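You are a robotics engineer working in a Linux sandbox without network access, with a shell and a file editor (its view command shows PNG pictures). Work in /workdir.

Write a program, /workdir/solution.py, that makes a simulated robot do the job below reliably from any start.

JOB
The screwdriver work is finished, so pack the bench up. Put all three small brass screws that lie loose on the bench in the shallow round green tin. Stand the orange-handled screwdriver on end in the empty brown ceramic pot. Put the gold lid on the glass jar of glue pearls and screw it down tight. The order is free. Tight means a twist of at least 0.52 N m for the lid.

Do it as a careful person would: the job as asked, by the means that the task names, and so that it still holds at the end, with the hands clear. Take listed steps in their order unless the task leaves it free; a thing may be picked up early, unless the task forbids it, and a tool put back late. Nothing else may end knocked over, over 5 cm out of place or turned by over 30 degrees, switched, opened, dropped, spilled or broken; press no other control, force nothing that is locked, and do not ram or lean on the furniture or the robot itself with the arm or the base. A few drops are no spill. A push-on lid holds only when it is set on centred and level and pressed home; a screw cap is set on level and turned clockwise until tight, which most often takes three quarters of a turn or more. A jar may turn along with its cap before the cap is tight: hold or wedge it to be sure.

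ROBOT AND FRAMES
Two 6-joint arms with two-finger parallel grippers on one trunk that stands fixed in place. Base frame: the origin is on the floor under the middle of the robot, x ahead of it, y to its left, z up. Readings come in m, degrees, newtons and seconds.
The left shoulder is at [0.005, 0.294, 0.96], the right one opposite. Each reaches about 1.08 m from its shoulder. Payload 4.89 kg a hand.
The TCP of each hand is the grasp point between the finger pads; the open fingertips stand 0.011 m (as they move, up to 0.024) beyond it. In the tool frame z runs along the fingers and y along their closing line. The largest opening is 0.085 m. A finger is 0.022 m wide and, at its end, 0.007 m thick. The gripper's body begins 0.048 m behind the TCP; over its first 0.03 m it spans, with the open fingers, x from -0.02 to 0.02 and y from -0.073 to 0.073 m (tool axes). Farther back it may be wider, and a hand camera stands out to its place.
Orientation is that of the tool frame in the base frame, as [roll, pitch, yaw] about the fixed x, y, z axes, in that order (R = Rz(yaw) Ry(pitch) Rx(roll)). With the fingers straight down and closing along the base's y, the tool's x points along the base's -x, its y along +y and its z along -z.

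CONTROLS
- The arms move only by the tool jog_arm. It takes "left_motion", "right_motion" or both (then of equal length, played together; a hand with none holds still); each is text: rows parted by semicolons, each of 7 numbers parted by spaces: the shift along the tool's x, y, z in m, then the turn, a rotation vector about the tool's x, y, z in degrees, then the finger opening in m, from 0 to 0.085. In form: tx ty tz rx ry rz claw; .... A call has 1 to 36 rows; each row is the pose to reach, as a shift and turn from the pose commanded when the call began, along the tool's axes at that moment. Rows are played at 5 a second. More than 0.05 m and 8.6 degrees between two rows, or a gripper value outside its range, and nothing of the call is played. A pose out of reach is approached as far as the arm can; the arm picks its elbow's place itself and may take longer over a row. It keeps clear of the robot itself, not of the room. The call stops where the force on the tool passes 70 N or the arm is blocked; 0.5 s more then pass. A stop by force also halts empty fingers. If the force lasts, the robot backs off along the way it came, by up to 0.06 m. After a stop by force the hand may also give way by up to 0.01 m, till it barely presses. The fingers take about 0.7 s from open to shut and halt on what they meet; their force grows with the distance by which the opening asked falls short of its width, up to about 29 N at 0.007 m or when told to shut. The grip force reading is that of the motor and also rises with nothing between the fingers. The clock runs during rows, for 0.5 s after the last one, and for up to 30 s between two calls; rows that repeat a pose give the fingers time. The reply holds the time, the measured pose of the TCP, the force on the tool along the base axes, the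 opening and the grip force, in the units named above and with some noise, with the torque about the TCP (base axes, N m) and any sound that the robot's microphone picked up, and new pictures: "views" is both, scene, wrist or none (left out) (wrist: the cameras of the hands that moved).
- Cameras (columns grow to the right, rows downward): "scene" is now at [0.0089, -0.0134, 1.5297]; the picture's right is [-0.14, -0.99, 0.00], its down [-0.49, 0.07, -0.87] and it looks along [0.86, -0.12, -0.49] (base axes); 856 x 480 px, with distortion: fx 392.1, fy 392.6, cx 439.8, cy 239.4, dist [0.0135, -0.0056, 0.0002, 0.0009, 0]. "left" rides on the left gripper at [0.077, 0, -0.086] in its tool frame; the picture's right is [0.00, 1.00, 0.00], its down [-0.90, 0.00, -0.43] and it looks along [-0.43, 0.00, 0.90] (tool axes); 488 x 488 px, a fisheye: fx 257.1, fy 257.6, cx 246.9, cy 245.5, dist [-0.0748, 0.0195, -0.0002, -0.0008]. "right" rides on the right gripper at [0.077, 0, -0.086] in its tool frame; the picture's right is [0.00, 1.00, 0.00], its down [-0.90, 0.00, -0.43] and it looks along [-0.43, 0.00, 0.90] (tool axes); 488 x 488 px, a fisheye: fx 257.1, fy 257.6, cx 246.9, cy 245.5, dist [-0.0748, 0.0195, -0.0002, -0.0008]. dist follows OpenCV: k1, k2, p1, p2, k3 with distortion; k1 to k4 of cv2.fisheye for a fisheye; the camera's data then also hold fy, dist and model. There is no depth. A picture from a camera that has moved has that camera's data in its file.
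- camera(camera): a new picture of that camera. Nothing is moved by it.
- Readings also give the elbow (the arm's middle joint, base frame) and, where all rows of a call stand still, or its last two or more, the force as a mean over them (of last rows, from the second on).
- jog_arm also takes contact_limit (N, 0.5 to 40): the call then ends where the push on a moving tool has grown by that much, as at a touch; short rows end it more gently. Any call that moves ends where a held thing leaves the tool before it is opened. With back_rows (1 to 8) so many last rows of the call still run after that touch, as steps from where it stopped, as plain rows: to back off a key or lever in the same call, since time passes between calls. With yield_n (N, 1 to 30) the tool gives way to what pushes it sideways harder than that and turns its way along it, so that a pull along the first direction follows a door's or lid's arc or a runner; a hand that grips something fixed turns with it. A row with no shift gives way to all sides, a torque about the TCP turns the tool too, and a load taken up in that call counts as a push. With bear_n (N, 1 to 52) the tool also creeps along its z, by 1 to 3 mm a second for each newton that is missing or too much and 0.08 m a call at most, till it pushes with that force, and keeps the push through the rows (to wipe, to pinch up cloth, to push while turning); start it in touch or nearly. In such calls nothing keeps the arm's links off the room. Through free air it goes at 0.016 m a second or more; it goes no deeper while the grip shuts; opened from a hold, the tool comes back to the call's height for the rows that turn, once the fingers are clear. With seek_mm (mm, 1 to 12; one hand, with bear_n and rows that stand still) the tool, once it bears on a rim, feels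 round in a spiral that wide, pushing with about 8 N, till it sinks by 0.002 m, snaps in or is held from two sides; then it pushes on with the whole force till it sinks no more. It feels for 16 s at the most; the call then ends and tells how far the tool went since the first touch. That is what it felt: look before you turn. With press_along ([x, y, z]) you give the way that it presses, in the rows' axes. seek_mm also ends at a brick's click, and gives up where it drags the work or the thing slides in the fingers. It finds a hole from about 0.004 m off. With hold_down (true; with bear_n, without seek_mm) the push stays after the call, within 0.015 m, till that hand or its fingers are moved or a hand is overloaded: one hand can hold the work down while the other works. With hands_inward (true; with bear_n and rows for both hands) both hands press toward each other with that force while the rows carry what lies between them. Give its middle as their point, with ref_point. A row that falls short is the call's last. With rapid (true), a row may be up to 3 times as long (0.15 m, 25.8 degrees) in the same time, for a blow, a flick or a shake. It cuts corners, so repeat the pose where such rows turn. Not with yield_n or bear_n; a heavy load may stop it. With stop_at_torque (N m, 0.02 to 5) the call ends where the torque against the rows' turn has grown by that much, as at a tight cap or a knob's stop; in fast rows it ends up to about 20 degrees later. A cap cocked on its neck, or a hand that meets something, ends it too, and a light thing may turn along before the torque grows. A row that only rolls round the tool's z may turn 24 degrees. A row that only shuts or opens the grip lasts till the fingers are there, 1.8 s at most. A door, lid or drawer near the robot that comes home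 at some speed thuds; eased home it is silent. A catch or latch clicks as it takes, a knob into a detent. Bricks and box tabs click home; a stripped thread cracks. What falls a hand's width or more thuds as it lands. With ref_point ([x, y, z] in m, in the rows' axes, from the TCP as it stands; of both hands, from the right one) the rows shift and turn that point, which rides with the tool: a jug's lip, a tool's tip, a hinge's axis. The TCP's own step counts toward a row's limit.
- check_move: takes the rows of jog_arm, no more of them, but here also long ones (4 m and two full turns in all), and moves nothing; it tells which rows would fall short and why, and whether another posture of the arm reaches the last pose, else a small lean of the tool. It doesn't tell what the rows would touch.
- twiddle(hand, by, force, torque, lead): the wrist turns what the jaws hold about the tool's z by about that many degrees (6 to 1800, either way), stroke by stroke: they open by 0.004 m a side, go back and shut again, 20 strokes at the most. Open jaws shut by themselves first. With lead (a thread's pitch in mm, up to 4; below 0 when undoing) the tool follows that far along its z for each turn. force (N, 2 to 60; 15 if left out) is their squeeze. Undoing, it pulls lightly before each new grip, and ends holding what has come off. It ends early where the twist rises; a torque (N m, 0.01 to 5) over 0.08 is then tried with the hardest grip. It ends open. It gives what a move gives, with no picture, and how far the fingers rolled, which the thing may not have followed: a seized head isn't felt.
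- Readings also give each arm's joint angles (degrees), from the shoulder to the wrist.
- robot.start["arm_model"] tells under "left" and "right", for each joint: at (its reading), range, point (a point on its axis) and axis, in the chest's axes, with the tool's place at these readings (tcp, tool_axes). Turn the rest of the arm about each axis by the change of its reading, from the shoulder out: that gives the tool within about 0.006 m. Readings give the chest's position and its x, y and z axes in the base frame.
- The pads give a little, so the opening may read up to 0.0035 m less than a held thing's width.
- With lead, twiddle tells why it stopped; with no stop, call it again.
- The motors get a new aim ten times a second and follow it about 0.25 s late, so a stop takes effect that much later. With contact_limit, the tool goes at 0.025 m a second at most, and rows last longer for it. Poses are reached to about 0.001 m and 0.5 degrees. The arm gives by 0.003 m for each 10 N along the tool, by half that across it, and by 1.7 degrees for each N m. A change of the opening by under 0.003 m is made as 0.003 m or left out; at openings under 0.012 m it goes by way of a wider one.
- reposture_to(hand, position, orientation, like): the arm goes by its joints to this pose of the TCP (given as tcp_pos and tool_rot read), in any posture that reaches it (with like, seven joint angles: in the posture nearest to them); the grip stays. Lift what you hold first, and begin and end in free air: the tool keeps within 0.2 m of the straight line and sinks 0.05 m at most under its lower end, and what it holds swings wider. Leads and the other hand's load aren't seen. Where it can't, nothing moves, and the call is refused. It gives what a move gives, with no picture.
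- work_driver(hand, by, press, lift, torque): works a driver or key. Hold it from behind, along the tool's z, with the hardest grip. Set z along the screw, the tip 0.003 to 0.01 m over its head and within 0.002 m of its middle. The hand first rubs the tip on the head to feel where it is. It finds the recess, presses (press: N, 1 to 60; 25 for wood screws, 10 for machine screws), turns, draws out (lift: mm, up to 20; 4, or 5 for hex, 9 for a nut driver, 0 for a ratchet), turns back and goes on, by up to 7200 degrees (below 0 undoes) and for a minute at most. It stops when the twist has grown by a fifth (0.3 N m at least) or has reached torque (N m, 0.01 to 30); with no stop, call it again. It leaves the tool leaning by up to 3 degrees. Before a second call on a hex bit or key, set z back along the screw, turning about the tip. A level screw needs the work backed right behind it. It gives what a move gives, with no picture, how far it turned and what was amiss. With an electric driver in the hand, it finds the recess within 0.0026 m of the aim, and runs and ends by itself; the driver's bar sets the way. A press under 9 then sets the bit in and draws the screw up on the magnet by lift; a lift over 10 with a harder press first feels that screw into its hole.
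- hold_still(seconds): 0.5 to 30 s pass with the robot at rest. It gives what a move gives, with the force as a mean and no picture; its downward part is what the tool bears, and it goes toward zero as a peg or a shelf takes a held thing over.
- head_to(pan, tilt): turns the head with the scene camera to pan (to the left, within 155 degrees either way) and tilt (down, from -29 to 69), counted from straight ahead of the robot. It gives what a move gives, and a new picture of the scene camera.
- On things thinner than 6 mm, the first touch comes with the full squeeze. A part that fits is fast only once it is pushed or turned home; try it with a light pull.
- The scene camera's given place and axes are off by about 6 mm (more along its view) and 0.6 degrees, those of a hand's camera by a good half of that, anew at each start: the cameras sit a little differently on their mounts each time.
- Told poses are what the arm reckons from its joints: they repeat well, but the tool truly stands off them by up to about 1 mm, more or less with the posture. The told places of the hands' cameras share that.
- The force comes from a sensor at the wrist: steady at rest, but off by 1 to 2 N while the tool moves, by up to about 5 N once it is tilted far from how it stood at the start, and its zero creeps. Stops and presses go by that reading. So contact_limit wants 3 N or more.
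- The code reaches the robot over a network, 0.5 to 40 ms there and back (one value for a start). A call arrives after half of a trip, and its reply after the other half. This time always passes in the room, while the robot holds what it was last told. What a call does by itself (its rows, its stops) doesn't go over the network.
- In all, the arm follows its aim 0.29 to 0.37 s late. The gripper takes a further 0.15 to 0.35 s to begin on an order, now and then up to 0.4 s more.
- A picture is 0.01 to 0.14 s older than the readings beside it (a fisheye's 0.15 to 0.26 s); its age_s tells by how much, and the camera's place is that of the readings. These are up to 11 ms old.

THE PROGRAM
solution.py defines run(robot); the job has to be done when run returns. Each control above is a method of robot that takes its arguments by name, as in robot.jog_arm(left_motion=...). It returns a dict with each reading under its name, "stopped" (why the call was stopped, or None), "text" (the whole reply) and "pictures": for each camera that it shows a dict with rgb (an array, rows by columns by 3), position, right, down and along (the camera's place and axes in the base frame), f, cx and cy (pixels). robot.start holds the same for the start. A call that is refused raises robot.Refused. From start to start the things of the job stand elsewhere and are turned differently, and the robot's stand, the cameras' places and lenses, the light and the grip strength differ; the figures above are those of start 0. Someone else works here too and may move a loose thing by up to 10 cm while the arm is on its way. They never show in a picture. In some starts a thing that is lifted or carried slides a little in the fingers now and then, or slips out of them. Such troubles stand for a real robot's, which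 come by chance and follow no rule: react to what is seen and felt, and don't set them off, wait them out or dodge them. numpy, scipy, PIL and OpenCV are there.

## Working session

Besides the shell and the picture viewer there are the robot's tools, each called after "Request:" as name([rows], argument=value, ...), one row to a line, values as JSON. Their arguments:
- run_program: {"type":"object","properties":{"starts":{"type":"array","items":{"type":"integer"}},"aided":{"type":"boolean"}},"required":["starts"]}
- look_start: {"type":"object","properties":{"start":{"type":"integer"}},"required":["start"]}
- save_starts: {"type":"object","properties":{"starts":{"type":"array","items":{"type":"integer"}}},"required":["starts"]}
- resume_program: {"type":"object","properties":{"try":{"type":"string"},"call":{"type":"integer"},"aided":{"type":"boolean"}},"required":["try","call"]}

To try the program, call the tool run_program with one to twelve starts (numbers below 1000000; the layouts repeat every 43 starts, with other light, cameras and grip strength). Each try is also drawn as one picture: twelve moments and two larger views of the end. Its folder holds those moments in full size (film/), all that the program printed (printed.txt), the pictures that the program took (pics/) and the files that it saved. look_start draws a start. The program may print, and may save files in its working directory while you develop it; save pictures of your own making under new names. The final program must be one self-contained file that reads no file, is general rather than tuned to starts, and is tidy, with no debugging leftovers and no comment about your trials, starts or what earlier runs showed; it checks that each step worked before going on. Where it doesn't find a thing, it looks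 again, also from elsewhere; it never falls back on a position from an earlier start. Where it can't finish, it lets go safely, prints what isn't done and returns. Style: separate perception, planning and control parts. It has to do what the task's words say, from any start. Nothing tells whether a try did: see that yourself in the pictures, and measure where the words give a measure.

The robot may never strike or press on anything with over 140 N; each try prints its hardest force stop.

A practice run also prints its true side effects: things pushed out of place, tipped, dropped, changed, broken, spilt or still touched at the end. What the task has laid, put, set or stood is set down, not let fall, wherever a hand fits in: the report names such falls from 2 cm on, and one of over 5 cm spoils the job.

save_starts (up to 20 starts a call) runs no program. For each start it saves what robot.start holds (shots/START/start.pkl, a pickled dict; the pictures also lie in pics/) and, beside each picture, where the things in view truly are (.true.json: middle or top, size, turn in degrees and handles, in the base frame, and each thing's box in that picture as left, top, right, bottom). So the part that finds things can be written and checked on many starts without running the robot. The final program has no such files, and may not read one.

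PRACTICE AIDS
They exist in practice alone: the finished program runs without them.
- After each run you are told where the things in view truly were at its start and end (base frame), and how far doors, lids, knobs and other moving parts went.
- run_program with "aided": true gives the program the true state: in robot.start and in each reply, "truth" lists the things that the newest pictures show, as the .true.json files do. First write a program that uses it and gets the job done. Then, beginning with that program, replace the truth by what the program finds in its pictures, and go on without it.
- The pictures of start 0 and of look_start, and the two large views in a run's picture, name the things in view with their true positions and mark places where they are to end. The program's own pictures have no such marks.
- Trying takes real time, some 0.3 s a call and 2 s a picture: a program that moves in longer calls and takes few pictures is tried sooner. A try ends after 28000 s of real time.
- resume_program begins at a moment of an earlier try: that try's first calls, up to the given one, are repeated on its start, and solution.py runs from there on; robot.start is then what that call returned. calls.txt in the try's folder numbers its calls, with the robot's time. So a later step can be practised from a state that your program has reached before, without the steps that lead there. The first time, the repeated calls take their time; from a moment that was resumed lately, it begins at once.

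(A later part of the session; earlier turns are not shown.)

```bash
cd /workdir && cat src/30_arm.py src/38_grasps.py src/40_planner.py
```

```text
# ======================================================================================
# Planning
# ======================================================================================

TURNING_JOINTS = [0, 1, 3, 4, 5, 6]
PARKED = np.array([-48.0, -12.0, 84.0, 72.0, 90.0, -48.0])
SIDEWAYS = np.array([-20.0, -20.0, 100.0, -20.0, -90.0, 0.0])
FOREARM = slice(8, 12)
TRUNK_FRONT = 0.12
HOVER = 0.06
HOLD_HOVER = 0.09
TRAVEL_HEIGHT = 0.17
COLLAR = -0.007
LID_GRIP = 0.0215
LID_SEAT = 0.0995
JAR_GRIP = 0.085
JAR_HOLD = 0.05
REGRIP_OPENING = 0.07


class Arm:
    """Closed-form kinematics of one six-joint arm, for batches of postures or poses."""

    def __init__(self, start, side):
        model, chest = start["arm_model"][side], np.array(start["chest position"])
        point = np.array(model["point"])[TURNING_JOINTS] + chest
        axis = np.array(model["axis"])[TURNING_JOINTS]
        reach = np.array(model["tcp"]) + chest - point[4]
        self.mirror = 1 if side == "left" else -1
        self.base = point[0]
        self.upper = np.linalg.norm(np.cross(point[2] - point[1], axis[1]))
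        self.fore = np.linalg.norm(np.cross(point[3] - point[2], axis[1]))
        self.upper_offset = (point[1] - point[0]) @ axis[1]
        self.wrist_offset = (point[4] - point[0]) @ axis[1]
        self.wrist, self.tool = abs(reach @ axis[4]), abs(reach @ axis[5])
        self.limits = np.array(model["range"])[TURNING_JOINTS]

    def _chain(self, joints):
        angle = np.radians(joints)[..., None]
        out = direction(-self.mirror * joints[..., 0])
        across = np.cross(UP, out)

        def pitched(pitch):
            return out * np.sin(pitch) + UP * np.cos(pitch)

        shoulder, bend, pitch, swing, spin = (angle[..., i, :] for i in range(1, 6))
        elbow = self.base + self.upper * pitched(shoulder)
        first = elbow + self.fore * pitched(shoulder + bend)
        second = first + self.wrist_offset * across
        link = pitched(shoulder + bend - pitch + np.pi / 2)
        third = second + self.wrist * link
        z = -pitched(shoulder + bend - pitch) * np.sin(swing) - self.mirror * across * np.cos(swing)
        x = -link * np.cos(spin) + self.mirror * np.cross(z, link) * np.sin(spin)
        return across, elbow, first, second, third, x, z

    def poses(self, joints):
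        *_, third, x, z = self._chain(joints)
        poses = np.zeros(joints.shape[:-1] + (4, 4))
        poses[..., :3, :] = np.stack([x, np.cross(z, x), z, third + self.tool * z], axis=-1)
        poses[..., 3, 3] = 1.0
        return poses

    def link_balls(self, joints):
        """Centres (..., n, 3) and radii (n,) of balls that cover the links."""
        across, elbow, first, second, third, _, _ = self._chain(joints)
        shoulder, knee = self.base + self.upper_offset * across, elbow + self.upper_offset * across
        centres = [shoulder + (knee - shoulder) * t for t in (0.4, 0.6, 0.8, 1.0)]
        centres += [elbow + (first - elbow) * t for t in np.linspace(0, 1, 8)]
        centres += [(first + second) / 2, second, (second + third) / 2, third]
        radii = [0.06] * 3 + [0.08, 0.08] + [0.05] * 6 + [0.062, 0.048, 0.064, 0.048, 0.064]
        return np.stack(centres, axis=-2), np.array(radii)

    def own_room(self, joints, opening):
        """The least gap between the hand and its own forearm, or between the wrist and the trunk."""
        links, radii = self.link_balls(joints)
        hand = hand_balls(opening)
        offsets = transform(self.poses(joints), hand[:, :3])[..., None, :] - links[..., None, FOREARM, :]
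        to_forearm = np.linalg.norm(offsets, axis=-1) - hand[:, 3:] - radii[FOREARM]
        return np.minimum(to_forearm.min(axis=(-1, -2)) - 0.004, links[..., -1, 0] - radii[-1] - TRUNK_FRONT)

    def solve(self, poses, wrist=1):
        """Elbow-up joint angles for the poses, NaN where out of reach; `wrist` -1 flips the wrist."""
        x, z = poses[..., :3, 0], poses[..., :3, 2]
        centre = poses[..., :3, 3] - self.tool * z - self.base

        def dot(a, b):
            return np.sum(a * b, axis=-1)

        with np.errstate(invalid="ignore"):
            heading = np.arctan2(centre[..., 1], centre[..., 0]) - np.arcsin(
                self.wrist_offset / np.hypot(centre[..., 0], centre[..., 1]))
            out = direction(np.degrees(heading))
            swing = wrist * np.arccos(np.clip(-self.mirror * dot(z, np.cross(UP, out)), -1, 1))
            dip = np.arctan2(-wrist * dot(z, out), -wrist * z[..., 2])
            link = out * np.cos(dip)[..., None] - UP * np.sin(dip)[..., None]
            end = centre - self.wrist * link
            ahead, above = dot(end, out), end[..., 2]
            bend = np.arccos((ahead ** 2 + above ** 2 - self.upper ** 2 - self.fore ** 2)
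                             / (2 * self.upper * self.fore))
            shoulder = np.arctan2(ahead, above) - np.arctan2(
                self.fore * np.sin(bend), self.upper + self.fore * np.cos(bend))
            spin = np.arctan2(self.mirror * dot(x, np.cross(z, link)), -dot(x, link))
            joints = np.degrees(np.stack([-self.mirror * heading, shoulder, bend,
                                          shoulder + bend - dip, swing, spin], axis=-1))
            middle = self.limits.mean(axis=1)
            return middle + wrap(joints - middle)

    def slack(self, joints):
        """Degrees left to the nearest joint limit or singular posture; negative if unusable."""
        to_limit = np.minimum(joints - self.limits[:, 0], self.limits[:, 1] - joints).min(axis=-1)
        to_singular = np.minimum(joints[..., 2] - 8.0, np.abs(joints[..., 4]) - 10.0)
        return np.nan_to_num(np.minimum(to_limit, to_singular) - 4.0, nan=-90.0)



@dataclass(frozen=True)
class Load:
    """A thing in a hand: its frame as seen from the tool, its width there, and where it was taken up."""
    thing: Thing
    local: np.ndarray
    width: float
    taken_at: np.ndarray

    @property
    def release_opening(self):
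        return min(OPEN, 1.1 * self.width + 0.01)

    def balls(self):
        balls = self.thing.kind.balls()
        return np.column_stack([transform(self.local, balls[:, :3]), balls[:, 3]])


@dataclass(frozen=True)
class Grasp:
    """A way to take a thing, or a stack of them: pose, opening to come with, width once shut, and cost."""
    pose: np.ndarray
    opening: np.ndarray
    width: np.ndarray
    cost: np.ndarray

    def __getitem__(self, which):
        return Grasp(self.pose[which], self.opening[which], self.width[which], self.cost[which])

    def load(self, thing):
        return Load(thing, np.linalg.inv(self.pose) @ thing.frame, self.width, self.pose)


def resting_poses(points, axes, openings, pinch_depth, gap):
    """Poses that pinch over the points, with the lowest corner of a finger `gap` above them."""
    tips = np.array([fingertip(opening) for opening in openings])
    slope_x, slope_y, slope_z = np.moveaxis(axes[:, 2], -1, 0)
    pinch = np.column_stack([-0.009 * np.clip(slope_x / 0.35, -1, 1), np.zeros(len(tips)), tips - pinch_depth])
    poses = pose_holding(points, axes, pinch)
    lowest = slope_z * tips - 0.011 * np.abs(slope_x) - (openings / 2 + 0.007) * np.abs(slope_y)
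    poses[:, 2, 3] = points[..., 2] + gap - lowest
    return poses


def screw_grasps(screw):
    """From the sides, if need be askew, with the fingertips down on the bench."""
    skew, half_turn, lean, roll, along = combinations_of(
        (0, 10, -10, 20, -20, 32, -32, 43, -43), (0, 180), np.arange(-48.0, 33.0, 8.0), (0, 5, -5, 10, -10),
        (0.009, 0.004, -0.004))
    openings = np.round((0.027 + SCREW.length / 2 * np.abs(np.sin(np.radians(skew)))) / 0.004) * 0.004
    points = screw.place + along[:, None] * screw.frame[:3, 0]
    poses = resting_poses(points, tool_axes(screw.heading + skew + half_turn, lean, roll), openings, 0.003, 0.0)
    costs = (skew / 28) ** 2 + (lean / 32) ** 2 + np.abs(roll / 7) ** 3 + (0.009 - along) / 0.012
    return Grasp(poses, openings, np.full(len(poses), 0.008), costs)


def driver_grasps(driver):
    """At the collar, leaning toward the butt so that the hand still points down once it is upright."""
    lean, roll, opening = combinations_of(np.arange(15.0, 46.0, 5.0), np.arange(-20.0, 21.0, 10.0), (0.055, 0.043))
    about_axis = Rotation.from_rotvec(roll[:, None] * driver.frame[:3, 0], degrees=True).as_matrix()
    axes = about_axis @ tool_axes(driver.heading, -lean)
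    collar = driver.place + COLLAR * driver.frame[:3, 0]
    poses = pose_holding(collar + DRIVER.axis_height * UP, axes, [0.0, 0.0, 0.012])
    above_bench = resting_poses(collar, axes, np.minimum(opening, 0.03), 0.0, 0.002)[:, 2, 3]
    poses = backed(poses, np.maximum((above_bench - poses[:, 2, 3]) / -axes[:, 2, 2], 0.0)[:, None])
    costs = ((lean - 27) / 12) ** 2 + (roll / 12) ** 2 + 0.5 * (opening < 0.05)
    return Grasp(poses, opening, np.full(len(poses), 0.028), costs)


def round_grasps(thing, height):
    """Across a round thing from above, with the TCP at this height over its foot."""
    heading, lean = combinations_of(np.arange(0.0, 360.0, 10.0), np.arange(-24.0, 25.0, 6.0))
    poses = make_pose(thing.place + height * UP, tool_axes(heading, lean))
    widths = np.full(len(poses), 2 * thing.kind.radius - 0.001)
    return Grasp(poses, np.minimum(widths + 0.023, OPEN), widths, (lean / 8) ** 2)


def grasps_for(thing):
    if thing.kind is SCREW:
        return screw_grasps(thing)
    if thing.kind is DRIVER:
        return driver_grasps(thing)
    return round_grasps(thing, LID_GRIP if thing.kind is LID else JAR_GRIP)


@dataclass(frozen=True)
class Goals:
    """Frames in which a thing may end and their costs, in or on a target or on the bare bench.

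    It is lowered there from `rise` above, and counts as set down if it touches within `leeway`.
    """
    frames: np.ndarray
    costs: np.ndarray
    rise: float
    leeway: float
    target: Thing = None


def bench_goals(places, headings=(0.0,)):
    frames = np.array([level_pose(place, heading) for place in places for heading in headings])
    return Goals(frames, np.zeros(len(frames)), 0.015, 0.006)


def tin_goals(tin, taken):
    """Places on the tin's floor, along a radius, where the fingers keep off the points that are taken."""
    bearing, half_turn, offset = combinations_of(np.arange(0.0, 360.0, 20.0), (0, 180), (0.015, 0.004))
    places = tin.place + TIN_FLOOR * UP + offset[:, None] * direction(bearing)
    frames = np.array([level_pose(place, heading) for place, heading in zip(places, bearing + half_turn)])
    local = transform(np.linalg.inv(frames), taken)
    gaps = np.max(np.abs(local[..., :2]) - (0.015, 0.024), axis=-1).min(axis=-1, initial=1.0)
    return Goals(frames, 2.0 * ramp(-gaps, -0.004, 0.008) + 0.5 * (offset < 0.01), 0.03, 0.0125, tin)


def jar_goals(jar):
    """The lid on the jar's neck."""
    frames = np.array([level_pose(jar.place + LID_SEAT * UP, heading) for heading in np.arange(0.0, 360.0, 10.0)])
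    return Goals(frames, np.zeros(len(frames)), 0.022, 0.004, jar)


def pot_goals(pot):
    """The screwdriver upright, its butt on the pot's floor."""
    middle = pot.place + (POT_FLOOR + DRIVER.length / 2) * UP
    axes = np.array([turn(UP, heading) @ turn(LEFT, -90.0) for heading in np.arange(0.0, 360.0, 10.0)])
    frames = pose_holding(middle, axes, DRIVER.axis_height * UP)
    return Goals(frames, np.zeros(len(frames)), POT.height + 0.01, 0.02, pot)


@dataclass(frozen=True)
class Capping:
    """One hand holds the jar in pose `hold`; the other turns the lid in strokes of `sweep` from `heading`."""
    holder: object
    hold: np.ndarray
    turner: object
    heading: float
    sweep: float
    cost: float


class Planner:
    """Chooses poses and ways that the arms can reach and that keep clear of everything known."""

    VOXEL = 0.004

    def __init__(self, bench, hands):
        self.bench, self.hands = bench, hands
        self.relief, self.field = None, None
        self.failed_grasps = []

    def _clutter_distance(self, points):
        if self.relief is not self.bench.relief:
            self.relief = self.bench.relief
            skip = round(self.VOXEL / Bench.AREA.cell)
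            free = self.relief[::skip, ::skip, None] <= np.arange(0.0, 0.16, self.VOXEL)
            free[-1, 0, 0] = False
            self.field = (ndimage.distance_transform_edt(free) - 0.5) * self.VOXEL
        index = (points - [*Bench.AREA.corner, self.bench.level]) / self.VOXEL
        return ndimage.map_coordinates(self.field, np.moveaxis(index, -1, 0), order=1, mode="nearest")

    @staticmethod
    def body(hand, joints, opening, load=None):
        """Balls that cover the arm, hand and load, and which of them may come down to the bench."""
        tips = np.vstack([finger_balls(opening)] + ([load.balls()] if load else []))
        tool = np.vstack([tips, hand_balls(opening)])
        links, link_radii = hand.arm.link_balls(joints)
        centres = np.concatenate([transform(hand.arm.poses(joints), tool[:, :3]), links], axis=-2)
        radii = np.concatenate([tool[:, 3], link_radii])
        return centres, radii, np.arange(len(radii)) < len(tips)

    def room(self, hand, joints, opening, load=None, but=(), other_body=None):
        """The least gap between the arm in each of these postures and anything but the things `but`.

        The other arm counts as it stands now, unless its body is given.
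        """
        centres, radii, may_touch = self.body(hand, joints, opening, load)
        gaps = np.minimum.reduce([centres[..., 2] - self.bench.level + 0.016 * may_touch,
                                  self._clutter_distance(centres),
                                  self.bench.clearance(centres, (*but, load and load.thing))]) - radii
        if other_body is None:
            other = next(each for each in self.hands if each is not hand)
            other_body = self.body(other, other.joints, other.width, other.load)
        low, high = centres.min(axis=(0, 1)) - 0.12, centres.max(axis=(0, 1)) + 0.12
        for centre, radius in zip(*other_body[:2]):
            if np.all((low < centre) & (centre < high)):
                gaps = np.minimum(gaps, np.linalg.norm(centres - centre, axis=-1) - radii - radius)
        return np.minimum(gaps.min(axis=-1), hand.arm.own_room(joints, opening))

    def strain(self, hand, stages, opening, wrist=1, margin=0.014, overlap=0.004, **surroundings):
        """The cost of passing through the stages, for each of many ways; infinite where it can't be done.

        The models are drawn large, so a little overlap is costly but allowed.
        """
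        joints = hand.arm.solve(np.stack(stages, axis=1), wrist)
        slack = hand.arm.slack(joints).min(axis=1)
        usable = (slack > 0) & (np.abs(np.diff(joints, axis=1)).max(axis=(1, 2), initial=0) < 90)
        costs = np.full(len(slack), np.inf)
        if usable.any():
            room = self.room(hand, joints[usable].reshape(-1, 6), opening, **surroundings)
            room = room.reshape(-1, len(stages)).min(axis=1)
            costs[usable] = np.where(room > -overlap, (np.maximum(margin - room, 0) / 0.007) ** 2, np.inf)
        return costs + (np.maximum(12 - slack, 0) / 12) ** 2

    @staticmethod
    def _travel(hand, poses):
        return np.nan_to_num(np.abs(hand.arm.solve(poses) - hand.joints).max(axis=-1)) / 250

    def _grasp_costs(self, hand, thing, grasps):
        costs = grasps.cost + self._travel(hand, backed(grasps.pose, HOVER))
        for opening in np.unique(grasps.opening):
            poses = grasps.pose[grasps.opening == opening]
            stages = [poses, backed(poses, HOVER / 2), backed(poses, HOVER)]
            costs[grasps.opening == opening] += self.strain(
                hand, stages, opening, overlap=0.009 if thing.kind is SCREW else 0.004, but=(thing,))
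        for failed in self.failed_grasps:
            costs += 1.5 * (np.linalg.norm((grasps.pose - failed) * [1, 1, 1, 10], axis=(1, 2)) < 0.35)
        return costs

    def _release_costs(self, hand, load, goals):
        poses = goals.frames @ np.linalg.inv(load.local)
        in_tin = goals.target is not None and goals.target.kind is TIN
        near = dict(but=(load.thing,) if in_tin else (load.thing, goals.target), margin=0.006 if in_tin else 0.014)
        lowering = [shifted(poses, 0.004 * UP), shifted(poses, goals.rise * UP)]
        leaving = [backed(poses, HOVER / 3), backed(poses, HOVER)]
        return poses, goals.costs + np.maximum(self.strain(hand, lowering, load.release_opening, load=load, **near),
                                               self.strain(hand, leaving, load.release_opening, **near))

    def transfer(self, thing, goals):
        """The best hand and grasp for taking the thing to one of the goals, or None."""
        grasps, best, least = grasps_for(thing), None, np.inf
        for hand in self.hands:
            costs = self._grasp_costs(hand, thing, grasps)
            for number in np.argsort(costs)[:40]:
                if costs[number] >= least:
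                    break
                _, release_costs = self._release_costs(hand, grasps[number].load(thing), goals)
                if costs[number] + release_costs.min() < least:
                    least = costs[number] + release_costs.min()
                    best = hand, replace(grasps[number], cost=least)
        return best

    def release(self, hand, goals):
        """The pose in which the hand best lets go of its load."""
        poses, costs = self._release_costs(hand, hand.load, goals)
        if not np.isfinite(costs).any():
            raise Trouble(f"there is no way to set the {hand.load.thing.kind.name} down there")
        return poses[np.argmin(costs + self._travel(hand, poses))]

    def peek(self, hand, hover):
        """A pose beside the hover from which the hand's camera sees past the load."""
        shifts = np.array([0.0, 0.02, 0.035, 0.05])
        poses = shifted(hover, -shifts[:, None] * at_height(hover[:3, 0], 0.0))
        return poses[np.argmin(self.strain(hand, [poses], hand.width, margin=0.008, load=hand.load) - 40 * shifts)]

    def vantage(self, hand, point, height, heading=None):
        """The cost and pose of the best look down on a point from this height."""
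        headings, lean, pull = combinations_of(
            np.arange(0.0, 360.0, 10.0), (0.0, -12.0, -24.0), np.arange(0.0, 0.26, 0.02))
        eyes = at_height(point, self.bench.level + height) - pull[:, None] * direction(
            heading_of(point - hand.arm.base))
        axes = tool_axes(headings, lean)
        poses = pose_holding(eyes, axes, CAMERA_PLACE)
        sight = np.einsum("nji,nj->ni", axes, at_height(point, self.bench.level) - eyes)
        toward_fingers = np.degrees(np.arctan2(-sight[:, 0], sight[:, 2]))
        detour = self._travel(hand, poses) if heading is None else np.abs(wrap(headings - heading)) / 25
        costs = self.strain(hand, [poses, shifted(poses, -0.02 * UP)], OPEN) + detour + pull / 0.04 - lean / 20
        costs += np.maximum(np.abs(toward_fingers - 3) - 15, 0) / 4
        return costs.min(), poses[np.argmin(costs)]

    def capping(self, jar, but=()):
        """The best way to hold the jar where it stands and turn its lid, or None."""
        headings = np.arange(0.0, 360.0, 10.0)
        caps = make_pose(jar.place + (LID_SEAT + LID_GRIP - 0.004) * UP, tool_axes(headings))
        holds = backed(make_pose(jar.place + JAR_HOLD * UP, tool_axes(headings, -80.0)), 0.005)
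        but, options = (jar, *but), []
        for holder, turner in itertools.permutations(self.hands):
            hold_costs = self.strain(holder, [holds, backed(holds, HOLD_HOVER / 2), backed(holds, HOLD_HOVER)], OPEN,
                                     wrist=-1, but=but, other_body=self.body(turner, PARKED, OPEN))
            for hold, hold_cost in zip(holds[np.isfinite(hold_costs)], hold_costs[np.isfinite(hold_costs)]):
                holding = self.body(holder, holder.arm.solve(hold, -1), 2 * JAR.radius)
                cap_costs = self.strain(turner, [caps, backed(caps, HOVER)], REGRIP_OPENING,
                                        but=but, other_body=holding)
                for steps, price in ((9, 0.0), (6, 0.7)):
                    worst = np.max([np.roll(cap_costs, step) for step in range(steps + 1)], axis=0)
                    options.append(Capping(holder, hold, turner, headings[np.argmin(worst)], 10.0 * steps,
                                           hold_cost + worst.min() + price))
        return min((option for option in options if option.cost < np.inf), key=lambda option: option.cost,
                   default=None)

    def free_places(self, thing, margin):
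        """Places in reach of both arms with a margin of bare bench around them, the nearest first."""
        grid = Grid.between((self.bench.edge + 0.07, -0.15), (max(0.8, self.bench.edge + 0.11), 0.3), 0.03)
        places = grid.points(self.bench.level).reshape(-1, 3)
        probes = places + 0.01 * UP
        clear = np.minimum(self.bench.clearance(probes, (thing,)), self._clutter_distance(probes)) > margin
        return sorted(places[clear], key=lambda place: apart(place, thing.place))

    def work_place(self, jar, but=()):
        """Where the jar should stand to be screwed shut: where it is if that will do, else nearby."""
        best, least = None, np.inf
        for place in [jar.place] + self.free_places(jar, JAR.radius + 0.025):
            distance = apart(place, jar.place)
            price = 1.5 + distance / 0.1 if distance else 0.0
            if price >= least:
                break
            capping = self.capping(Thing(jar.kind, level_pose(place, 0.0)), (jar, *but))
            if capping and price + capping.cost < least and (not distance or self.transfer(jar, bench_goals([place]))):
                best, least = place, price + capping.cost
        if best is None:
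            raise Trouble("there is no place where both hands can work on the jar")
        return best

    def route(self, hand, goal, but=()):
        """Poses from where the hand stands to the goal, by the best way that keeps clear."""
        start, wrist, opening = hand.pose, hand.wrist, max(hand.opening, hand.width)
        ends = np.array([hand.joints, hand.arm.solve(goal, wrist)])
        if not np.isfinite(ends).all():
            raise Trouble(f"a pose is out of the {hand.side} arm's reach")
        start_room, goal_room = self.room(hand, ends, opening, hand.load, but)
        best, least = None, np.inf
        for poses in self._ways(hand, start, goal, ends, but):
            joints = hand.arm.solve(poses, wrist)
            steady = np.abs(np.diff(np.vstack([ends[0], joints]), axis=0)).max() < 30
            if not steady or hand.arm.slack(joints).min() < min(0.0, *hand.arm.slack(ends)) - 1.0:
                continue
            from_start, from_goal = (np.linalg.norm(poses[:, :3, 3] - end[:3, 3], axis=1) for end in (start, goal))
            wanted = np.minimum(0.02, np.minimum(start_room + 0.12 * from_start, goal_room + 0.12 * from_goal))
            room = self.room(hand, joints, opening, hand.load, but)
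            shortfall = (wanted - room).max()
            if shortfall < 0.003:
                return poses
            if shortfall < least and room.min() > min(0.004, start_room - 0.002, goal_room - 0.002):
                best, least = poses, shortfall
        if best is None:
            raise Trouble(f"there is no clear way for the {hand.side} arm")
        return best

    def _ways(self, hand, start, goal, ends, but):
        """Yields ways to the goal, the best first: up and back, across in a bow, and down again.

        Empty hands go high. Loads go low, and not over places where a slip would lose them.
        """
        (here, there), options = (start[:3, 3], goal[:3, 3]), []
        lowest, span = min(here[2], there[2]), apart(here, there)
        wished = lowest if hand.load or span < 0.06 else max(lowest, self.bench.level + TRAVEL_HEIGHT)
        floors = {wished, *(lowest + lift for lift in (0.0, 0.02, 0.045, 0.08, 0.12, 0.17, 0.24))}
        bows = (0.0, 0.05, -0.05, 0.1, -0.1, 0.16, -0.16) if span > 0.06 else (0.0,)
        share = np.linspace(0.0, 1.0, 31)[:, None]
        aside = np.sin(np.pi * share) * direction(heading_of(there - here) + 90.0)
        for floor, pull, bow in itertools.product(floors, (0.0, 0.05, 0.11, 0.2), bows):
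            first, second = (at_height(end, max(end[2], floor)) - pull * (apart(end, hand.arm.base) > 0.6)
                             * direction(heading_of(end - hand.arm.base)) for end in (here, there))
            track = first + share * (second - first) + bow * aside
            risk = self.bench.pitfalls(track, (hand.load.thing, *but)).mean() * span if hand.load else 0.0
            options.append((abs(floor - wished) + 0.4 * pull + 0.2 * abs(bow) + risk, track))
        turning = hand.arm.poses(np.linspace(*ends, 13))
        sweep = 12 * max(pose_gap(a, b)[1] for a, b in zip(turning, turning[1:]))
        step, swing = (0.02, 5.0) if hand.load else (0.035, 7.0)
        for _, track in sorted(options, key=lambda option: option[0]):
            length = 30 * np.linalg.norm(np.diff(track, axis=0), axis=1).max()
            shares = np.linspace(0.0, 1.0, 1 + max(1, math.ceil(length / step), math.ceil(sweep / swing)))
            places = np.column_stack([np.interp(shares, share[:, 0], values) for values in track.T])
            across = make_pose(places, hand.arm.poses(np.linspace(*ends, len(shares)))[:, :3, :3])
            across[0, :3, :3], across[-1, :3, :3] = start[:3, :3], goal[:3, :3]
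            yield np.concatenate([straight(start, across[0], step), across[1:], straight(across[-1], goal, step)])
```

```bash
cd /workdir && cat src/50_control.py src/60_worker.py
```

```text
# ======================================================================================
# Control
# ======================================================================================

ROWS_PER_CALL = 36
SHUT = 0.0
EMPTY = 0.002
TOUCH = 4.0
THREAD_PITCH = 3.5
SNUG_TWIST = 0.2
TIGHT_TWIST = 0.72
ENOUGH_TWIST = 0.6


class Rig:
    """The robot and its latest readings."""

    def __init__(self, robot):
        self.robot = robot
        self.readings = dict(robot.start)

    def call(self, control, **arguments):
        try:
            reply = getattr(self.robot, control)(**arguments)
        except self.robot.Refused as refusal:
            raise Trouble(f"{control} was refused: {refusal}") from refusal
        self.readings.update(reply)
        return reply


class Hand:
    """Moves one arm and its gripper, and reads its sensors."""

    def __init__(self, rig, side):
        self.rig, self.side = rig, side
        self.arm = Arm(rig.robot.start, side)
        self.lens = Lens(rig.robot.start["pictures"][side])
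        self.opening, self.load = OPEN, None

    def _reading(self, name):
        return self.rig.readings[f"{self.side}_{name}"]

    @property
    def pose(self):
        axes = Rotation.from_euler("xyz", self._reading("tool_rot"), degrees=True).as_matrix()
        return make_pose(self._reading("tcp_pos"), axes)

    @property
    def joints(self):
        return np.array(self._reading("joint angles"))[TURNING_JOINTS]

    @property
    def wrist(self):
        return 1 if self.joints[4] > 0 else -1

    @property
    def width(self):
        return self._reading("width")

    @property
    def twist(self):
        """The torque on the tool about the vertical."""
        return self._reading("torque")[2]

    def look(self):
        return View(self.rig.call("camera", camera=self.side)["pictures"][self.side], self.lens, self.width)

    def _jog(self, poses, **options):
        local = np.linalg.inv(self.pose) @ poses
        rows = np.column_stack([local[:, :3, 3],
                                Rotation.from_matrix(local[:, :3, :3]).as_rotvec(degrees=True),
                                np.full(len(poses), self.opening)])
        text = ";".join(" ".join(f"{value:.5f}" for value in row) for row in rows)
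        stopped = self.rig.call("jog_arm", **{f"{self.side}_motion": text}, **options)["stopped"] or ""
        if self.load and ("left the tool" in stopped or self.width < EMPTY):
            name = self.load.thing.kind.name
            self.let_go(lower_first=self.width > EMPTY)
            raise Trouble(f"the {name} slipped out of the fingers")
        if stopped and "asked" not in stopped:
            raise Trouble(f"the {self.side} arm was stopped: {stopped}")
        return bool(stopped)

    def follow(self, poses, **options):
        """Plays the poses and comes to rest; True if a touch or twist that was asked for ended it."""
        poses = np.concatenate([poses, poses[-1:]])
        for part in np.array_split(poses, math.ceil(len(poses) / ROWS_PER_CALL)):
            if self._jog(part, **options):
                return True
        length, angle = pose_gap(self.pose, poses[-1])
        if length > 0.015 or angle > 5.0:
            raise Trouble(f"the {self.side} arm fell short by {length:.3f} m, {angle:.0f} degrees")
        return False

    def move(self, pose, step=0.015):
        self.follow(straight(self.pose, pose, step))

    def settle(self, pose):
        """Takes out what a long move has left over."""
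        for _ in range(2):
            length, angle = pose_gap(self.pose, pose)
            if length > 0.0012 or angle > 0.8:
                self.move(pose)

    def feel(self, pose):
        """Goes straight toward the pose, slowly at the end; True if it touched something on the way."""
        poses = straight(self.pose, pose, 0.0015)
        early, late = poses[:-12], poses[-12:]
        return self.follow(np.concatenate([early[2::3], late]), contact_limit=TOUCH)

    def press(self, force):
        """Keeps pushing along the fingers until the hand is moved again."""
        self._jog(np.array([self.pose] * 8), bear_n=force, hold_down=True)

    def sense(self):
        """The force and the torque on the tool, as means over a few readings at rest."""
        readings = []
        for _ in range(4):
            self.rig.call("hold_still", seconds=0.5)
            readings.append([self._reading("contact_force"), self._reading("torque")])
        return np.mean(readings, axis=0)

    def set_opening(self, opening):
        self.opening = opening
        self._jog(np.array([self.pose] * 3))

    def grip(self, width, name):
        """Shuts the fingers on something that should have this width."""
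        self.set_opening(SHUT)
        if abs(self.width - width) > 0.005:
            raise Trouble(f"the fingers shut to {self.width:.4f} m, which is not the {name}")

    def let_go(self, lower_first=False):
        """Opens just enough to free the load, if need be after lowering it to a touch, and draws back."""
        load, self.load = self.load, None
        if lower_first:
            self.feel(shifted(self.pose, -0.2 * UP))
        self.set_opening(load.release_opening)
        self.move(backed(self.pose, HOVER), 0.008)

    def reposture(self, joints):
        pose = self.arm.poses(joints)
        like = np.zeros(7)
        like[TURNING_JOINTS] = joints
        angles = Rotation.from_matrix(pose[:3, :3]).as_euler("xyz", degrees=True)
        self.rig.call("reposture_to", hand=self.side, position=pose[:3, 3].tolist(),
                      orientation=angles.tolist(), like=like.tolist())
        if np.abs(self.joints - joints).max() > 10.0:
            raise Trouble(f"the {self.side} arm did not take up its posture")

    def spin(self, sweep):
        """Turns clockwise under a light push; True if a rising twist ended it."""
        poses = np.array([rolled(self.pose, angle) for angle in np.arange(3.0, sweep + 1.0, 3.0)])
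        return self._jog(poses, bear_n=5.0, stop_at_torque=SNUG_TWIST)

    def unscrew(self, most):
        """Undoes the cap in the fingers; True if it has come off and is held."""
        reply = self.rig.call("twiddle", hand=self.side, by=-most, force=40, torque=1.2, lead=-THREAD_PITCH)
        return "come off" in (reply["stopped"] or "")

    def wrench(self, sweep, step=2.0):
        """Turns clockwise in small steps until it is tight or the twist grows no more; returns the twist."""
        zero, twists = self.twist, [0.0]
        while len(twists) * step <= sweep and twists[-1] < TIGHT_TWIST:
            self._jog(np.array([rolled(self.pose, step)] * 3))
            twists.append(self.twist - zero)
            if len(twists) > 6 and max(twists[-5:]) < max(twists[:-5]) + 0.02:
                break
        return max(twists)


STATIONS = {"left": ((0.68, 0.37, -30), (0.86, 0.27, -110), (0.68, 0.15, 20), (0.86, 0.04, 110)),
            "right": ((0.68, -0.52, 30), (0.86, -0.43, 110), (0.68, -0.30, -20), (0.86, -0.20, -110),
                      (0.68, -0.07, 30))}
STATION_SHIFTS = ((0.0, 0.0), (0.02, 0.05), (0.03, -0.05), (-0.03, 0.02))
SURVEY_HEIGHT = 0.27
JAR_WEIGHT = 2.1
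LEAST_TURN, MOST_TURN = 150.0, 450.0


class Worker:
    """The robot's skills. Each checks its own outcome and draws back before it reports trouble."""

    def __init__(self, robot):
        rig = Rig(robot)
        self.hands = [Hand(rig, side) for side in ("left", "right")]
        self.bench = Bench()
        self.planner = Planner(self.bench, self.hands)
        self.surveys, self.lifted = 0, Counter()

    def go(self, hand, pose, but=()):
        hand.follow(self.planner.route(hand, pose, but))

    def park(self, but=None):
        for hand in self.hands:
            if hand is not but and np.abs(hand.joints - PARKED).max() > 10.0:
                self.go(hand, hand.arm.poses(PARKED if hand.wrist > 0 else SIDEWAYS))
                if hand.wrist < 0:
                    hand.reposture(PARKED)

    def survey(self):
        """Looks the whole bench over, from other places each time, and models it anew."""
        shift, views = STATION_SHIFTS[self.surveys % len(STATION_SHIFTS)], []
        height = SURVEY_HEIGHT + (0.06 if self.lifted[DRIVER.name] else 0.0)
        for hand in self.hands:
            self.park(but=hand)
            hand.opening = OPEN
            for x, y, heading in STATIONS[hand.side]:
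                cost, pose = self.planner.vantage(hand, np.array([x + shift[0], y + shift[1], 0.0]), height, heading)
                if cost < np.inf:
                    self.go(hand, pose)
                    views.append(hand.look())
        self.park()
        if not self.surveys:
            self.bench.calibrate(views)
        self.surveys += 1
        self.bench.find_things(views, self.lifted)

    def inspect(self, thing, hand=None):
        """Looks down on a thing from close by and corrects its place; returns the view."""
        height = max(0.2, thing.kind.height + 0.15)
        vantages = {each: self.planner.vantage(each, thing.place, height) for each in ([hand] if hand else self.hands)}
        if not hand:
            hand = min(vantages, key=lambda each: vantages[each][0])
            self.park(but=hand)
        if vantages[hand][0] == np.inf:
            raise Trouble(f"there is no way to look at the {thing.kind.name}")
        hand.opening = OPEN
        self.go(hand, vantages[hand][1])
        view = hand.look()
        self.bench.relocate(thing, view)
        return view

    def _hover_over(self, thing, goals):
        """Brings a hand over the thing, going by what its own camera sees; returns it and its grasp."""
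        looked = None
        for _ in range(4):
            plan = self.planner.transfer(thing, goals)
            if not plan:
                raise OutOfReach(f"no hand can take the {thing.kind.name} where it belongs")
            hand, grasp = plan
            hover = backed(grasp.pose, HOVER)
            length, angle = pose_gap(hand.pose, hover)
            ready = hand is looked and length < 0.015 and angle < 15.0
            self.park(but=hand)
            hand.opening = float(grasp.opening)
            self.go(hand, hover)
            if ready:
                return hand, grasp
            try:
                self.bench.relocate(thing, hand.look())
            except Trouble:
                self.planner.failed_grasps.append(grasp.pose)
                raise
            looked = hand
        raise Trouble(f"the {thing.kind.name} shows in another place at each look")

    def pick(self, thing, goals):
        """Takes the thing up in a grasp that suits the goals; returns the hand."""
        hand, grasp = self._hover_over(thing, goals)
        on_bench = thing.kind is SCREW
        try:
            hand.feel(backed(grasp.pose, -0.004 * on_bench))
            if (grasp.pose[:3, 3] - hand.pose[:3, 3]) @ grasp.pose[:3, 2] > 0.0035:
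                raise Trouble(f"the fingers met something on their way to the {thing.kind.name}")
            if on_bench:
                rise_of_lower_finger = (grasp.opening - grasp.width) / 2 * abs(grasp.pose[2, 1])
                hand.move(shifted(hand.pose, -rise_of_lower_finger * UP))
            else:
                hand.settle(grasp.pose)
            hand.grip(grasp.width, thing.kind.name)
        except Trouble:
            self.planner.failed_grasps.append(grasp.pose)
            hand.set_opening(float(grasp.opening))
            hand.move(backed(hand.pose, HOVER))
            raise
        gripped = shifted(hand.pose, grasp.pose[:3, 1] * ((grasp.pose - hand.pose)[:3, 3] @ grasp.pose[:3, 1]))
        hand.load = Load(thing, np.linalg.inv(gripped) @ thing.frame, hand.width, hand.pose)
        self.lifted[thing.kind.name] += 1
        hand.move(backed(hand.pose, 0.015 if thing.kind.name == JAR.name else 0.028), 0.008)
        return hand

    def place(self, hand, goals_now):
        """Carries the load to the best of its goals, looks at the target again and sets the load down."""
        goals = goals_now()
        target = goals.target and goals.target.kind
        if target:
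            hover = shifted(self.planner.release(hand, goals), goals.rise * UP)
            self.go(hand, self.planner.peek(hand, hover))
            view = hand.look()
            if target is POT and not butt_shows(hand.pose @ hand.load.local, view):
                raise Trouble("the screwdriver has shifted in the fingers")
            self.bench.relocate(goals.target, view)
            goals = goals_now()
        pose = self.planner.release(hand, goals)
        self.go(hand, shifted(pose, goals.rise * UP), (goals.target,))
        if target is JAR:
            self.seat_lid(hand, pose)
        else:
            self.lower(hand, pose, goals.rise, goals.leeway)
        if target is POT and butt_shows(hand.pose @ hand.load.local, hand.look()):
            hand.move(shifted(pose, goals.rise * UP))
            raise Trouble("the screwdriver has missed the pot")
        hand.load.thing.frame = hand.pose @ hand.load.local
        hand.let_go()

    @staticmethod
    def lower(hand, pose, rise, leeway):
        """Lowers the load from `rise` above the pose until it touches, which it must do within `leeway`."""
        hand.settle(shifted(pose, rise * UP))
        if not hand.feel(shifted(pose, -0.015 * UP)) or hand.pose[2, 3] - pose[2, 3] > leeway:
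            hand.move(shifted(pose, rise * UP))
            raise Trouble(f"the {hand.load.thing.kind.name} did not come to rest at the height where it should")

    @staticmethod
    def seat_lid(hand, pose):
        """Feels the lid onto the neck, where it proves its seat by taking up the jar's weight.

        While it lands on the rim instead, the torque tells on which side the neck lies.
        """
        above = shifted(pose, 0.015 * UP)
        hand.move(above)
        hand.settle(above)
        free_force, free_torque = hand.sense()
        for _ in range(10):
            if not hand.feel(shifted(above, -0.028 * UP)):
                break
            hand.press(TOUCH)
            landed, toward_neck = hand.pose, np.cross(UP, hand.sense()[1] - free_torque) + 1e-9 * FORWARD
            hand.move(shifted(landed, 0.0045 * UP))
            if free_force[2] - hand.sense()[0][2] > 0.6 * JAR_WEIGHT and hand.feel(shifted(landed, -0.004 * UP)):
                return
            above = make_pose(at_height(landed[:3, 3], above[2, 3]) + 0.002 * unit(toward_neck), above[:3, :3])
            hand.move(above)
            hand.settle(above)
            free_torque = hand.sense()[1]
        hand.move(above)
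        raise Trouble("the lid does not find its seat on the jar")

    def carry(self, thing, goals_now):
        """Takes the thing to one of its goals, by way of the bench's middle if no one hand can."""
        try:
            hand = self.pick(thing, goals_now())
        except OutOfReach:
            places = self.planner.free_places(thing, 0.11 if thing.kind is DRIVER else 0.06)
            if not places:
                raise
            middle = sorted(places, key=lambda place: apart(place, (0.7, 0.0)))[:3]
            halfway = bench_goals(middle, np.arange(0.0, 360.0, 30.0))
            self.place(self.pick(thing, halfway), lambda: halfway)
            hand = self.pick(thing, goals_now())
        self.place(hand, goals_now)

    def take_hold(self, capping, jar):
        """Grips the jar from the side, while the other hand's camera makes sure of its place."""
        holder = capping.holder
        self.park()
        holder.opening = OPEN
        holder.reposture(SIDEWAYS)
        planned = jar.place.copy()
        self.go(holder, backed(capping.hold, HOLD_HOVER))
        self.inspect(jar, capping.turner)
        hold = shifted(capping.hold, jar.place - planned)
        holder.settle(backed(hold, HOLD_HOVER))
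        if holder.feel(hold):
            raise Trouble("the fingers met something on their way to the jar")
        holder.grip(2 * JAR.radius - 0.001, "jar")

    def screw_down(self, capping, jar):
        """Runs the lid down stroke by stroke, then tightens it until the twist is measured to be enough."""
        turner = capping.turner
        self.inspect(jar, turner)
        start = make_pose(jar.place + (LID_SEAT + LID_GRIP - 0.002) * UP, tool_axes(capping.heading))
        turner.opening = 0.08
        self.go(turner, backed(start, HOVER))
        turner.settle(backed(start, HOVER))
        try:
            if turner.feel(start):
                raise Trouble("the fingers met something on their way to the lid")
            turned, snug = 0.0, False
            while not snug and turned < MOST_TURN:
                self._regrip(turner, start)
                snug = turner.spin(capping.sweep)
                turned += roll_between(start, turner.pose)
            if not LEAST_TURN < turned < MOST_TURN:
                self._take_lid_off(turner, jar)
                raise Trouble("the lid does not run in its thread")
            for _ in range(2):
                self._regrip(turner, start)
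                if turner.wrench(capping.sweep) > ENOUGH_TWIST:
                    return
            raise Trouble("the lid does not get tight")
        finally:
            if not turner.load:
                turner.set_opening(REGRIP_OPENING)
                turner.move(backed(turner.pose, HOVER))

    @staticmethod
    def _regrip(turner, start):
        if turner.opening == SHUT:
            turner.set_opening(REGRIP_OPENING)
            turner.move(start)
        turner.settle(start)
        turner.grip(2 * LID.radius - 0.001, "lid")

    def _take_lid_off(self, turner, jar):
        """Undoes the lid and lifts it, to be put back on a bare spot of the bench."""
        lid = Thing(LID, level_pose(jar.place + LID_SEAT * UP, 0.0))
        places = self.planner.free_places(lid, 0.07)[:6]
        if places and turner.unscrew(MOST_TURN + 180.0):
            turner.load = Load(lid, np.linalg.inv(turner.pose) @ level_pose(
                turner.pose[:3, 3] - LID_GRIP * UP, 0.0), turner.width, turner.pose)
            turner.move(backed(turner.pose, 0.02))
            spot = self.planner.release(turner, bench_goals(places, np.arange(0.0, 360.0, 30.0)))
            turner.load = replace(turner.load, taken_at=spot)

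    @staticmethod
    def give_up_hold(holder):
        holder.set_opening(OPEN)
        holder.move(backed(holder.pose, HOLD_HOVER), 0.008)

    def put_back(self, hand):
        """Returns the load to where it was taken up, or failing that sets it down on the spot."""
        try:
            way = self.planner.route(hand, shifted(hand.load.taken_at, 0.025 * UP))
            if not hand.follow(way, contact_limit=3 * TOUCH):
                self.lower(hand, hand.load.taken_at, 0.025, 0.025)
                hand.let_go()
        finally:
            if hand.load:
                hand.let_go(lower_first=True)

    def empty_hands(self):
        for hand in self.hands:
            if hand.load:
                self.put_back(hand)
```

```bash
cd /workdir && cat src/70_job.py dev/trace.py dev/lib.py
```

```text
# ======================================================================================
# The job
# ======================================================================================

SCREW_COUNT = 3
MOST_FAILURES = 8


class Job:
    """The three parts of the job, each of which can be taken up again after trouble."""

    def __init__(self, robot):
        self.worker = Worker(robot)
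        self.bench, self.planner = self.worker.bench, self.worker.planner
        self.false_screws = []
        self.jar_home = None
        self.lid_is_tight = False

    def the(self, kind):
        for thing in self.bench.all_of(kind):
            return thing
        raise Trouble(f"the {kind.name} was not found")

    def pack_screws(self):
        tin = self.the(TIN)
        while True:
            count, taken = screws_in(tin, self.worker.inspect(tin))
            if min(count, self.worker.lifted[SCREW.name]) >= SCREW_COUNT:
                return
            self.bench.things.sort(key=lambda thing: 0.3 * sum(
                apart(thing.place, place) < 0.01 for place in self.false_screws) - thing.fit)
            screw = self.the(SCREW)
            self.false_screws.append(screw.place)
            self.worker.carry(screw, lambda: tin_goals(tin, taken))
            self.bench.things.remove(screw)

    def move_jar(self, jar, place):
        if apart(jar.place, place) > 0.015:
            self.worker.carry(jar, lambda: bench_goals([place]))

    def seal_jar(self):
        jar = self.the(JAR)
        if not self.lid_is_tight:
            self.worker.park()
            place = self.planner.work_place(jar, self.bench.all_of(LID))
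            if not self.worker.lifted[JAR.name]:
                self.jar_home = jar.place.copy()
            self.move_jar(jar, place)
            if jar.kind is not SHUT_JAR:
                lid = self.the(LID)
                self.worker.carry(lid, lambda: jar_goals(jar))
                self.bench.things.remove(lid)
                jar.kind = SHUT_JAR
            capping = self.planner.capping(jar)
            if not capping:
                raise Trouble("the hands cannot both work on the jar where it stands")
            try:
                self.worker.take_hold(capping, jar)
                self.worker.screw_down(capping, jar)
                self.lid_is_tight = True
            finally:
                if capping.holder.wrist < 0:
                    self.worker.give_up_hold(capping.holder)
            self.worker.park()
        self.move_jar(jar, self.jar_home)

    def stand_driver(self):
        pot = self.the(POT)
        if pot.kind is FULL_POT:
            return
        driver = self.the(DRIVER)
        self.worker.carry(driver, lambda: pot_goals(pot))
        self.bench.things.remove(driver)
        pot.kind = FULL_POT
        hand = min(self.worker.hands, key=lambda each: apart(each.pose[:3, 3], pot.place))
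        if not collar_shows(pot, [hand.look()]):
            raise Trouble("the screwdriver does not show in the pot")

    def run(self):
        undone = {self.pack_screws: "the screws are not all in the tin",
                  self.seal_jar: "the lid is not screwed tight on the jar",
                  self.stand_driver: "the screwdriver does not stand in the pot"}
        failures, up_to_date = Counter(), False
        while undone:
            step = min(undone, key=lambda each: failures[each] // 4)
            if failures[step] >= MOST_FAILURES:
                break
            try:
                if not up_to_date:
                    self.worker.empty_hands()
                    self.worker.survey()
                step()
                up_to_date = True
                del undone[step]
            except Trouble as trouble:
                print(f"Trouble: {trouble}.")
                failures[step] += 1
                up_to_date = False
        try:
            self.worker.empty_hands()
            self.worker.park()
        except Trouble as trouble:
            print(f"Trouble: {trouble}.")
        for complaint in undone.values():
            print(f"Not done: {complaint}.")


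def run(robot):
    Job(robot).run()


# ---- development tracing (not part of the final program)
import pickle, time, functools, traceback
_LOG = []; _TRUTH = {}; _T0 = time.process_time()
_NAMES = {'green tin': 'tin', 'brush jar': 'pot', 'jar of glue pearls': 'jar', 'lid': 'lid', 'cross screwdriver': 'screwdriver', 'spare capstan': 'screw'}
_file = open('trace.txt', 'w')
def _say(*a):
    print(*a, file=_file, flush=True)
def _desc(T):
    y, l, r = Rotation.from_matrix(T[:3, :3]).as_euler('xyz', degrees=True)[::-1]
    return '(%.4f %.4f %.4f h%d l%d r%d)' % (T[0, 3], T[1, 3], T[2, 3] - 0.935, round(wrap(y - 180)), round(l), round(wrap(180 - r)))
_N = [0]; _JOB = []; _RIG = []
_call = Rig.call
def _traced_call(self, control, **k):
    _N[0] += 1; _RIG[:] = [self]
    r = _call(self, control, **k)
    side = k.get('hand') or k.get('camera') or ('left' if 'left_motion' in k else 'right')
    extra = ' '.join(l for l in r['text'].split('\n') if ': [' not in l and not l.startswith(('time', 'left_', 'right_', 'taken')))[:150]
    if control == 'camera':
        _LOG.append((_N[0], side, r, dict(self.readings, pictures=None)))
        _TRUTH.clear()
        for t in r.get('truth', []):
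            if t['name'] in _NAMES: _TRUTH.setdefault(_NAMES[t['name']], []).append(t)
        _say('   ', _N[0], 'camera', side, 'pic', len(_LOG) - 1)
        for h in _JOB[0].worker.hands:
            if h.load and h.side == side:
                _LOG[-1][3]['load'] = (h.load.thing.kind.name, h.load.local)
                F = h.pose @ h.load.local; k_ = h.load.thing.kind
                mid = transform(F, [[0, 0, k_.axis_height if isinstance(k_, Long) else k_.height / 2]])[0]
                for t in sorted(_TRUTH.get(k_.name, []), key=lambda t: np.linalg.norm(t['centre'] - mid))[:1]:
                    _say('  LOAD', k_.name, 'pic', len(_LOG) - 1, 'true-expected in tool mm', (h.pose[:3, :3].T @ (t['centre'] - mid) * 1e3).round(), 'tilt', t['tilt'])
    elif control != 'hold_still':
        R = self.readings
        T = make_pose(R[side + '_tcp_pos'], Rotation.from_euler('xyz', R[side + '_tool_rot'], degrees=True).as_matrix())
        _say('   ', _N[0], '%.0fs' % R['time'], side[0], control[:3], len(k.get(side + '_motion', '').split(';')), ''.join(x[0] for x in k if x not in (side + '_motion',)), _desc(T), 'w%.4f' % R[side + '_width'], R[side + '_contact_force'], 'g%.0f' % R[side + '_grip_force'], 'Tz', R[side + '_torque'][2], extra)
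    return r
Rig.call = _traced_call
def _err(thing):
    c = _TRUTH.get(thing.kind.name)
    txt = '%s (%.4f %.4f h%d) fit %.2f' % (thing.kind.name, *thing.place[:2], thing.heading, thing.fit)
    if not c: return txt
    t = min(c, key=lambda t: apart(t['centre'], thing.place))
    return txt + ' err (%.0f %.0f) z%.3f yaw%+.0f tilt%d' % (*((thing.place[:2] - t['centre'][:2]) * 1e3), t['centre'][2] - 0.935, wrap(thing.heading - t['yaw']), t['tilt'])
def _wrap(cls, name, after=None):
    f = getattr(cls, name)
    @functools.wraps(f)
    def g(*a, **k):
        _say(name, *[x.kind.name for x in a if isinstance(x, Thing)], 'cpu %.0f' % (time.process_time() - _T0))
        try:
            r = f(*a, **k)
        except Trouble as e:
            _say('!!', name, e, {n: [(t['centre'], t['tilt']) for t in v] for n, v in _TRUTH.items()} if name == 'relocate' else ''); raise
        if after: _say('  ->', after(r, *a))
        return r
    setattr(cls, name, g)
_wrap(Bench, 'relocate', lambda r, s, t, *a: _err(t))
_wrap(Bench, 'find_things', lambda r, s, *a: 'level %.4f edge %.3f\n     ' % (s.level, s.edge) + '\n     '.join(map(_err, s.things)))
_wrap(Planner, 'transfer', lambda r, *a: r and '%s %s o%.3f cost %.1f' % (r[0].side, _desc(r[1].pose), r[1].opening, r[1].cost))
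_wrap(Planner, 'capping', lambda r, *a: r and '%s %s t%d/%d cost %.1f' % (r.holder.side, _desc(r.hold), r.heading, r.sweep, r.cost))
_wrap(Hand, 'wrench', lambda r, *a: r)
for _n in ('pick', 'place', 'inspect', 'take_hold', 'screw_down', 'survey', 'put_back'): _wrap(Worker, _n)
_wrap(Hand, 'sense', lambda r, *a: r.round(2).tolist())
_orange = orange_area
def orange_area(p, r, v):
    x = _orange(p, r, v)
    _say('  ORANGE %s %.0f %.2f' % ('butt' if r < 0.02 else 'collar', x[0] * 1e6, x[1]))
    return x
for _n in ('pack_screws', 'seal_jar', 'stand_driver'): _wrap(Job, _n)
_screws_in = screws_in
def screws_in(tin, view):
    r = _screws_in(tin, view); _say('  TIN count', r[0], 'area %.0f' % (len(r[1]) * 5 * 0.25), 'pic', len(_LOG) - 1); return r
def run(robot):
    job = Job(robot); _JOB.append(job)
    try:
        job.run()
    except Exception:
        print(traceback.format_exc())
    finally:
        pickle.dump(dict(log=_LOG, mounts={h.side: h.lens.mount for h in job.worker.hands}, level=job.bench.level, edge=job.bench.edge, relief=job.bench.relief), open('log.pkl', 'wb'))
        print('calls', _N[0], 'time', _RIG[0].readings['time'], 'cpu %.0f' % (time.process_time() - _T0))
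import glob,pickle,sys,time
src=''.join(open(f).read() for f in sorted(glob.glob('/workdir/src/*.py')))
if 'class Trouble' not in src: src='class Trouble(Exception): pass\n'+src
open('/tmp/sol_all.py','w').write(src)
exec(compile(src,'/tmp/sol_all.py','exec'))
STARTS=sorted(int(f.split('/')[-1][:-4]) for f in glob.glob('/workdir/dev/data/*.pkl'))
def load(i):
    d=pickle.load(open(f'/workdir/dev/data/{i}.pkl','rb')); L={}; V=[]
    V.append(None)
    for s,p,T in d['views'][1:]:
        L.setdefault(s,Lens(p)); v=View(p,L[s],OPEN); v.side=s; v.rgb=p['rgb']; V.append(v)
    tr={}
    for t in d['truth']: tr.setdefault(t['name'],[]).append(t)
    return V[0],V[1:],tr,d['off']
def topdown(a):
    return np.ascontiguousarray(a[::-1,::-1])
def save(img,name='/workdir/dev/v.png'):
    cv2.imwrite(name,np.clip(img,0,255).astype('u1')[...,::-1] if img.ndim==3 else np.clip(img,0,255).astype('u1'))
def loadc(i):
    sc,V,tr,off=load(i); z,a,b=pickle.load(open('/workdir/dev/mounts.pkl','rb'))[i]
    V[0].lens.mount=a; V[-1].lens.mount=b
    return sc,V,tr,off,z
class FakeHand:
    def __init__(s,side):
        s.side=side; s.arm=Arm(pickle.load(open('/workdir/shots/0/start.pkl','rb')),side); s.joints=PARKED.copy(); s.opening=s.width=OPEN; s.load=None; s.wrist=1
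    @property
    def pose(s): return s.arm.poses(s.joints)
KINDS={'green tin':TIN,'brush jar':POT,'jar of glue pearls':JAR,'lid':LID,'cross screwdriver':DRIVER,'spare capstan':SCREW}
LAYOUTS=[i for i in STARTS if i<100]
def world(i):
    B=Bench(); B.level,B.edge,B.relief=pickle.load(open(f'/workdir/dev/benches/{i}.pkl','rb'))
    for t in pickle.load(open(f'/workdir/dev/data/{i}.pkl','rb'))['truth']:
        if t['name'] in KINDS: B.things.append(Thing(KINDS[t['name']],level_pose(at_height(t['centre'],B.level),t['yaw'])))
    H=[FakeHand('left'),FakeHand('right')]
    return B,H,Planner(B,H)
def describe(T):
    y,l,r=Rotation.from_matrix(T[:3,:3]).as_euler('xyz',degrees=True)[::-1]
    return 'h%d l%d r%d'%(wrap(y-180),round(l),round(wrap(180-r)))
```

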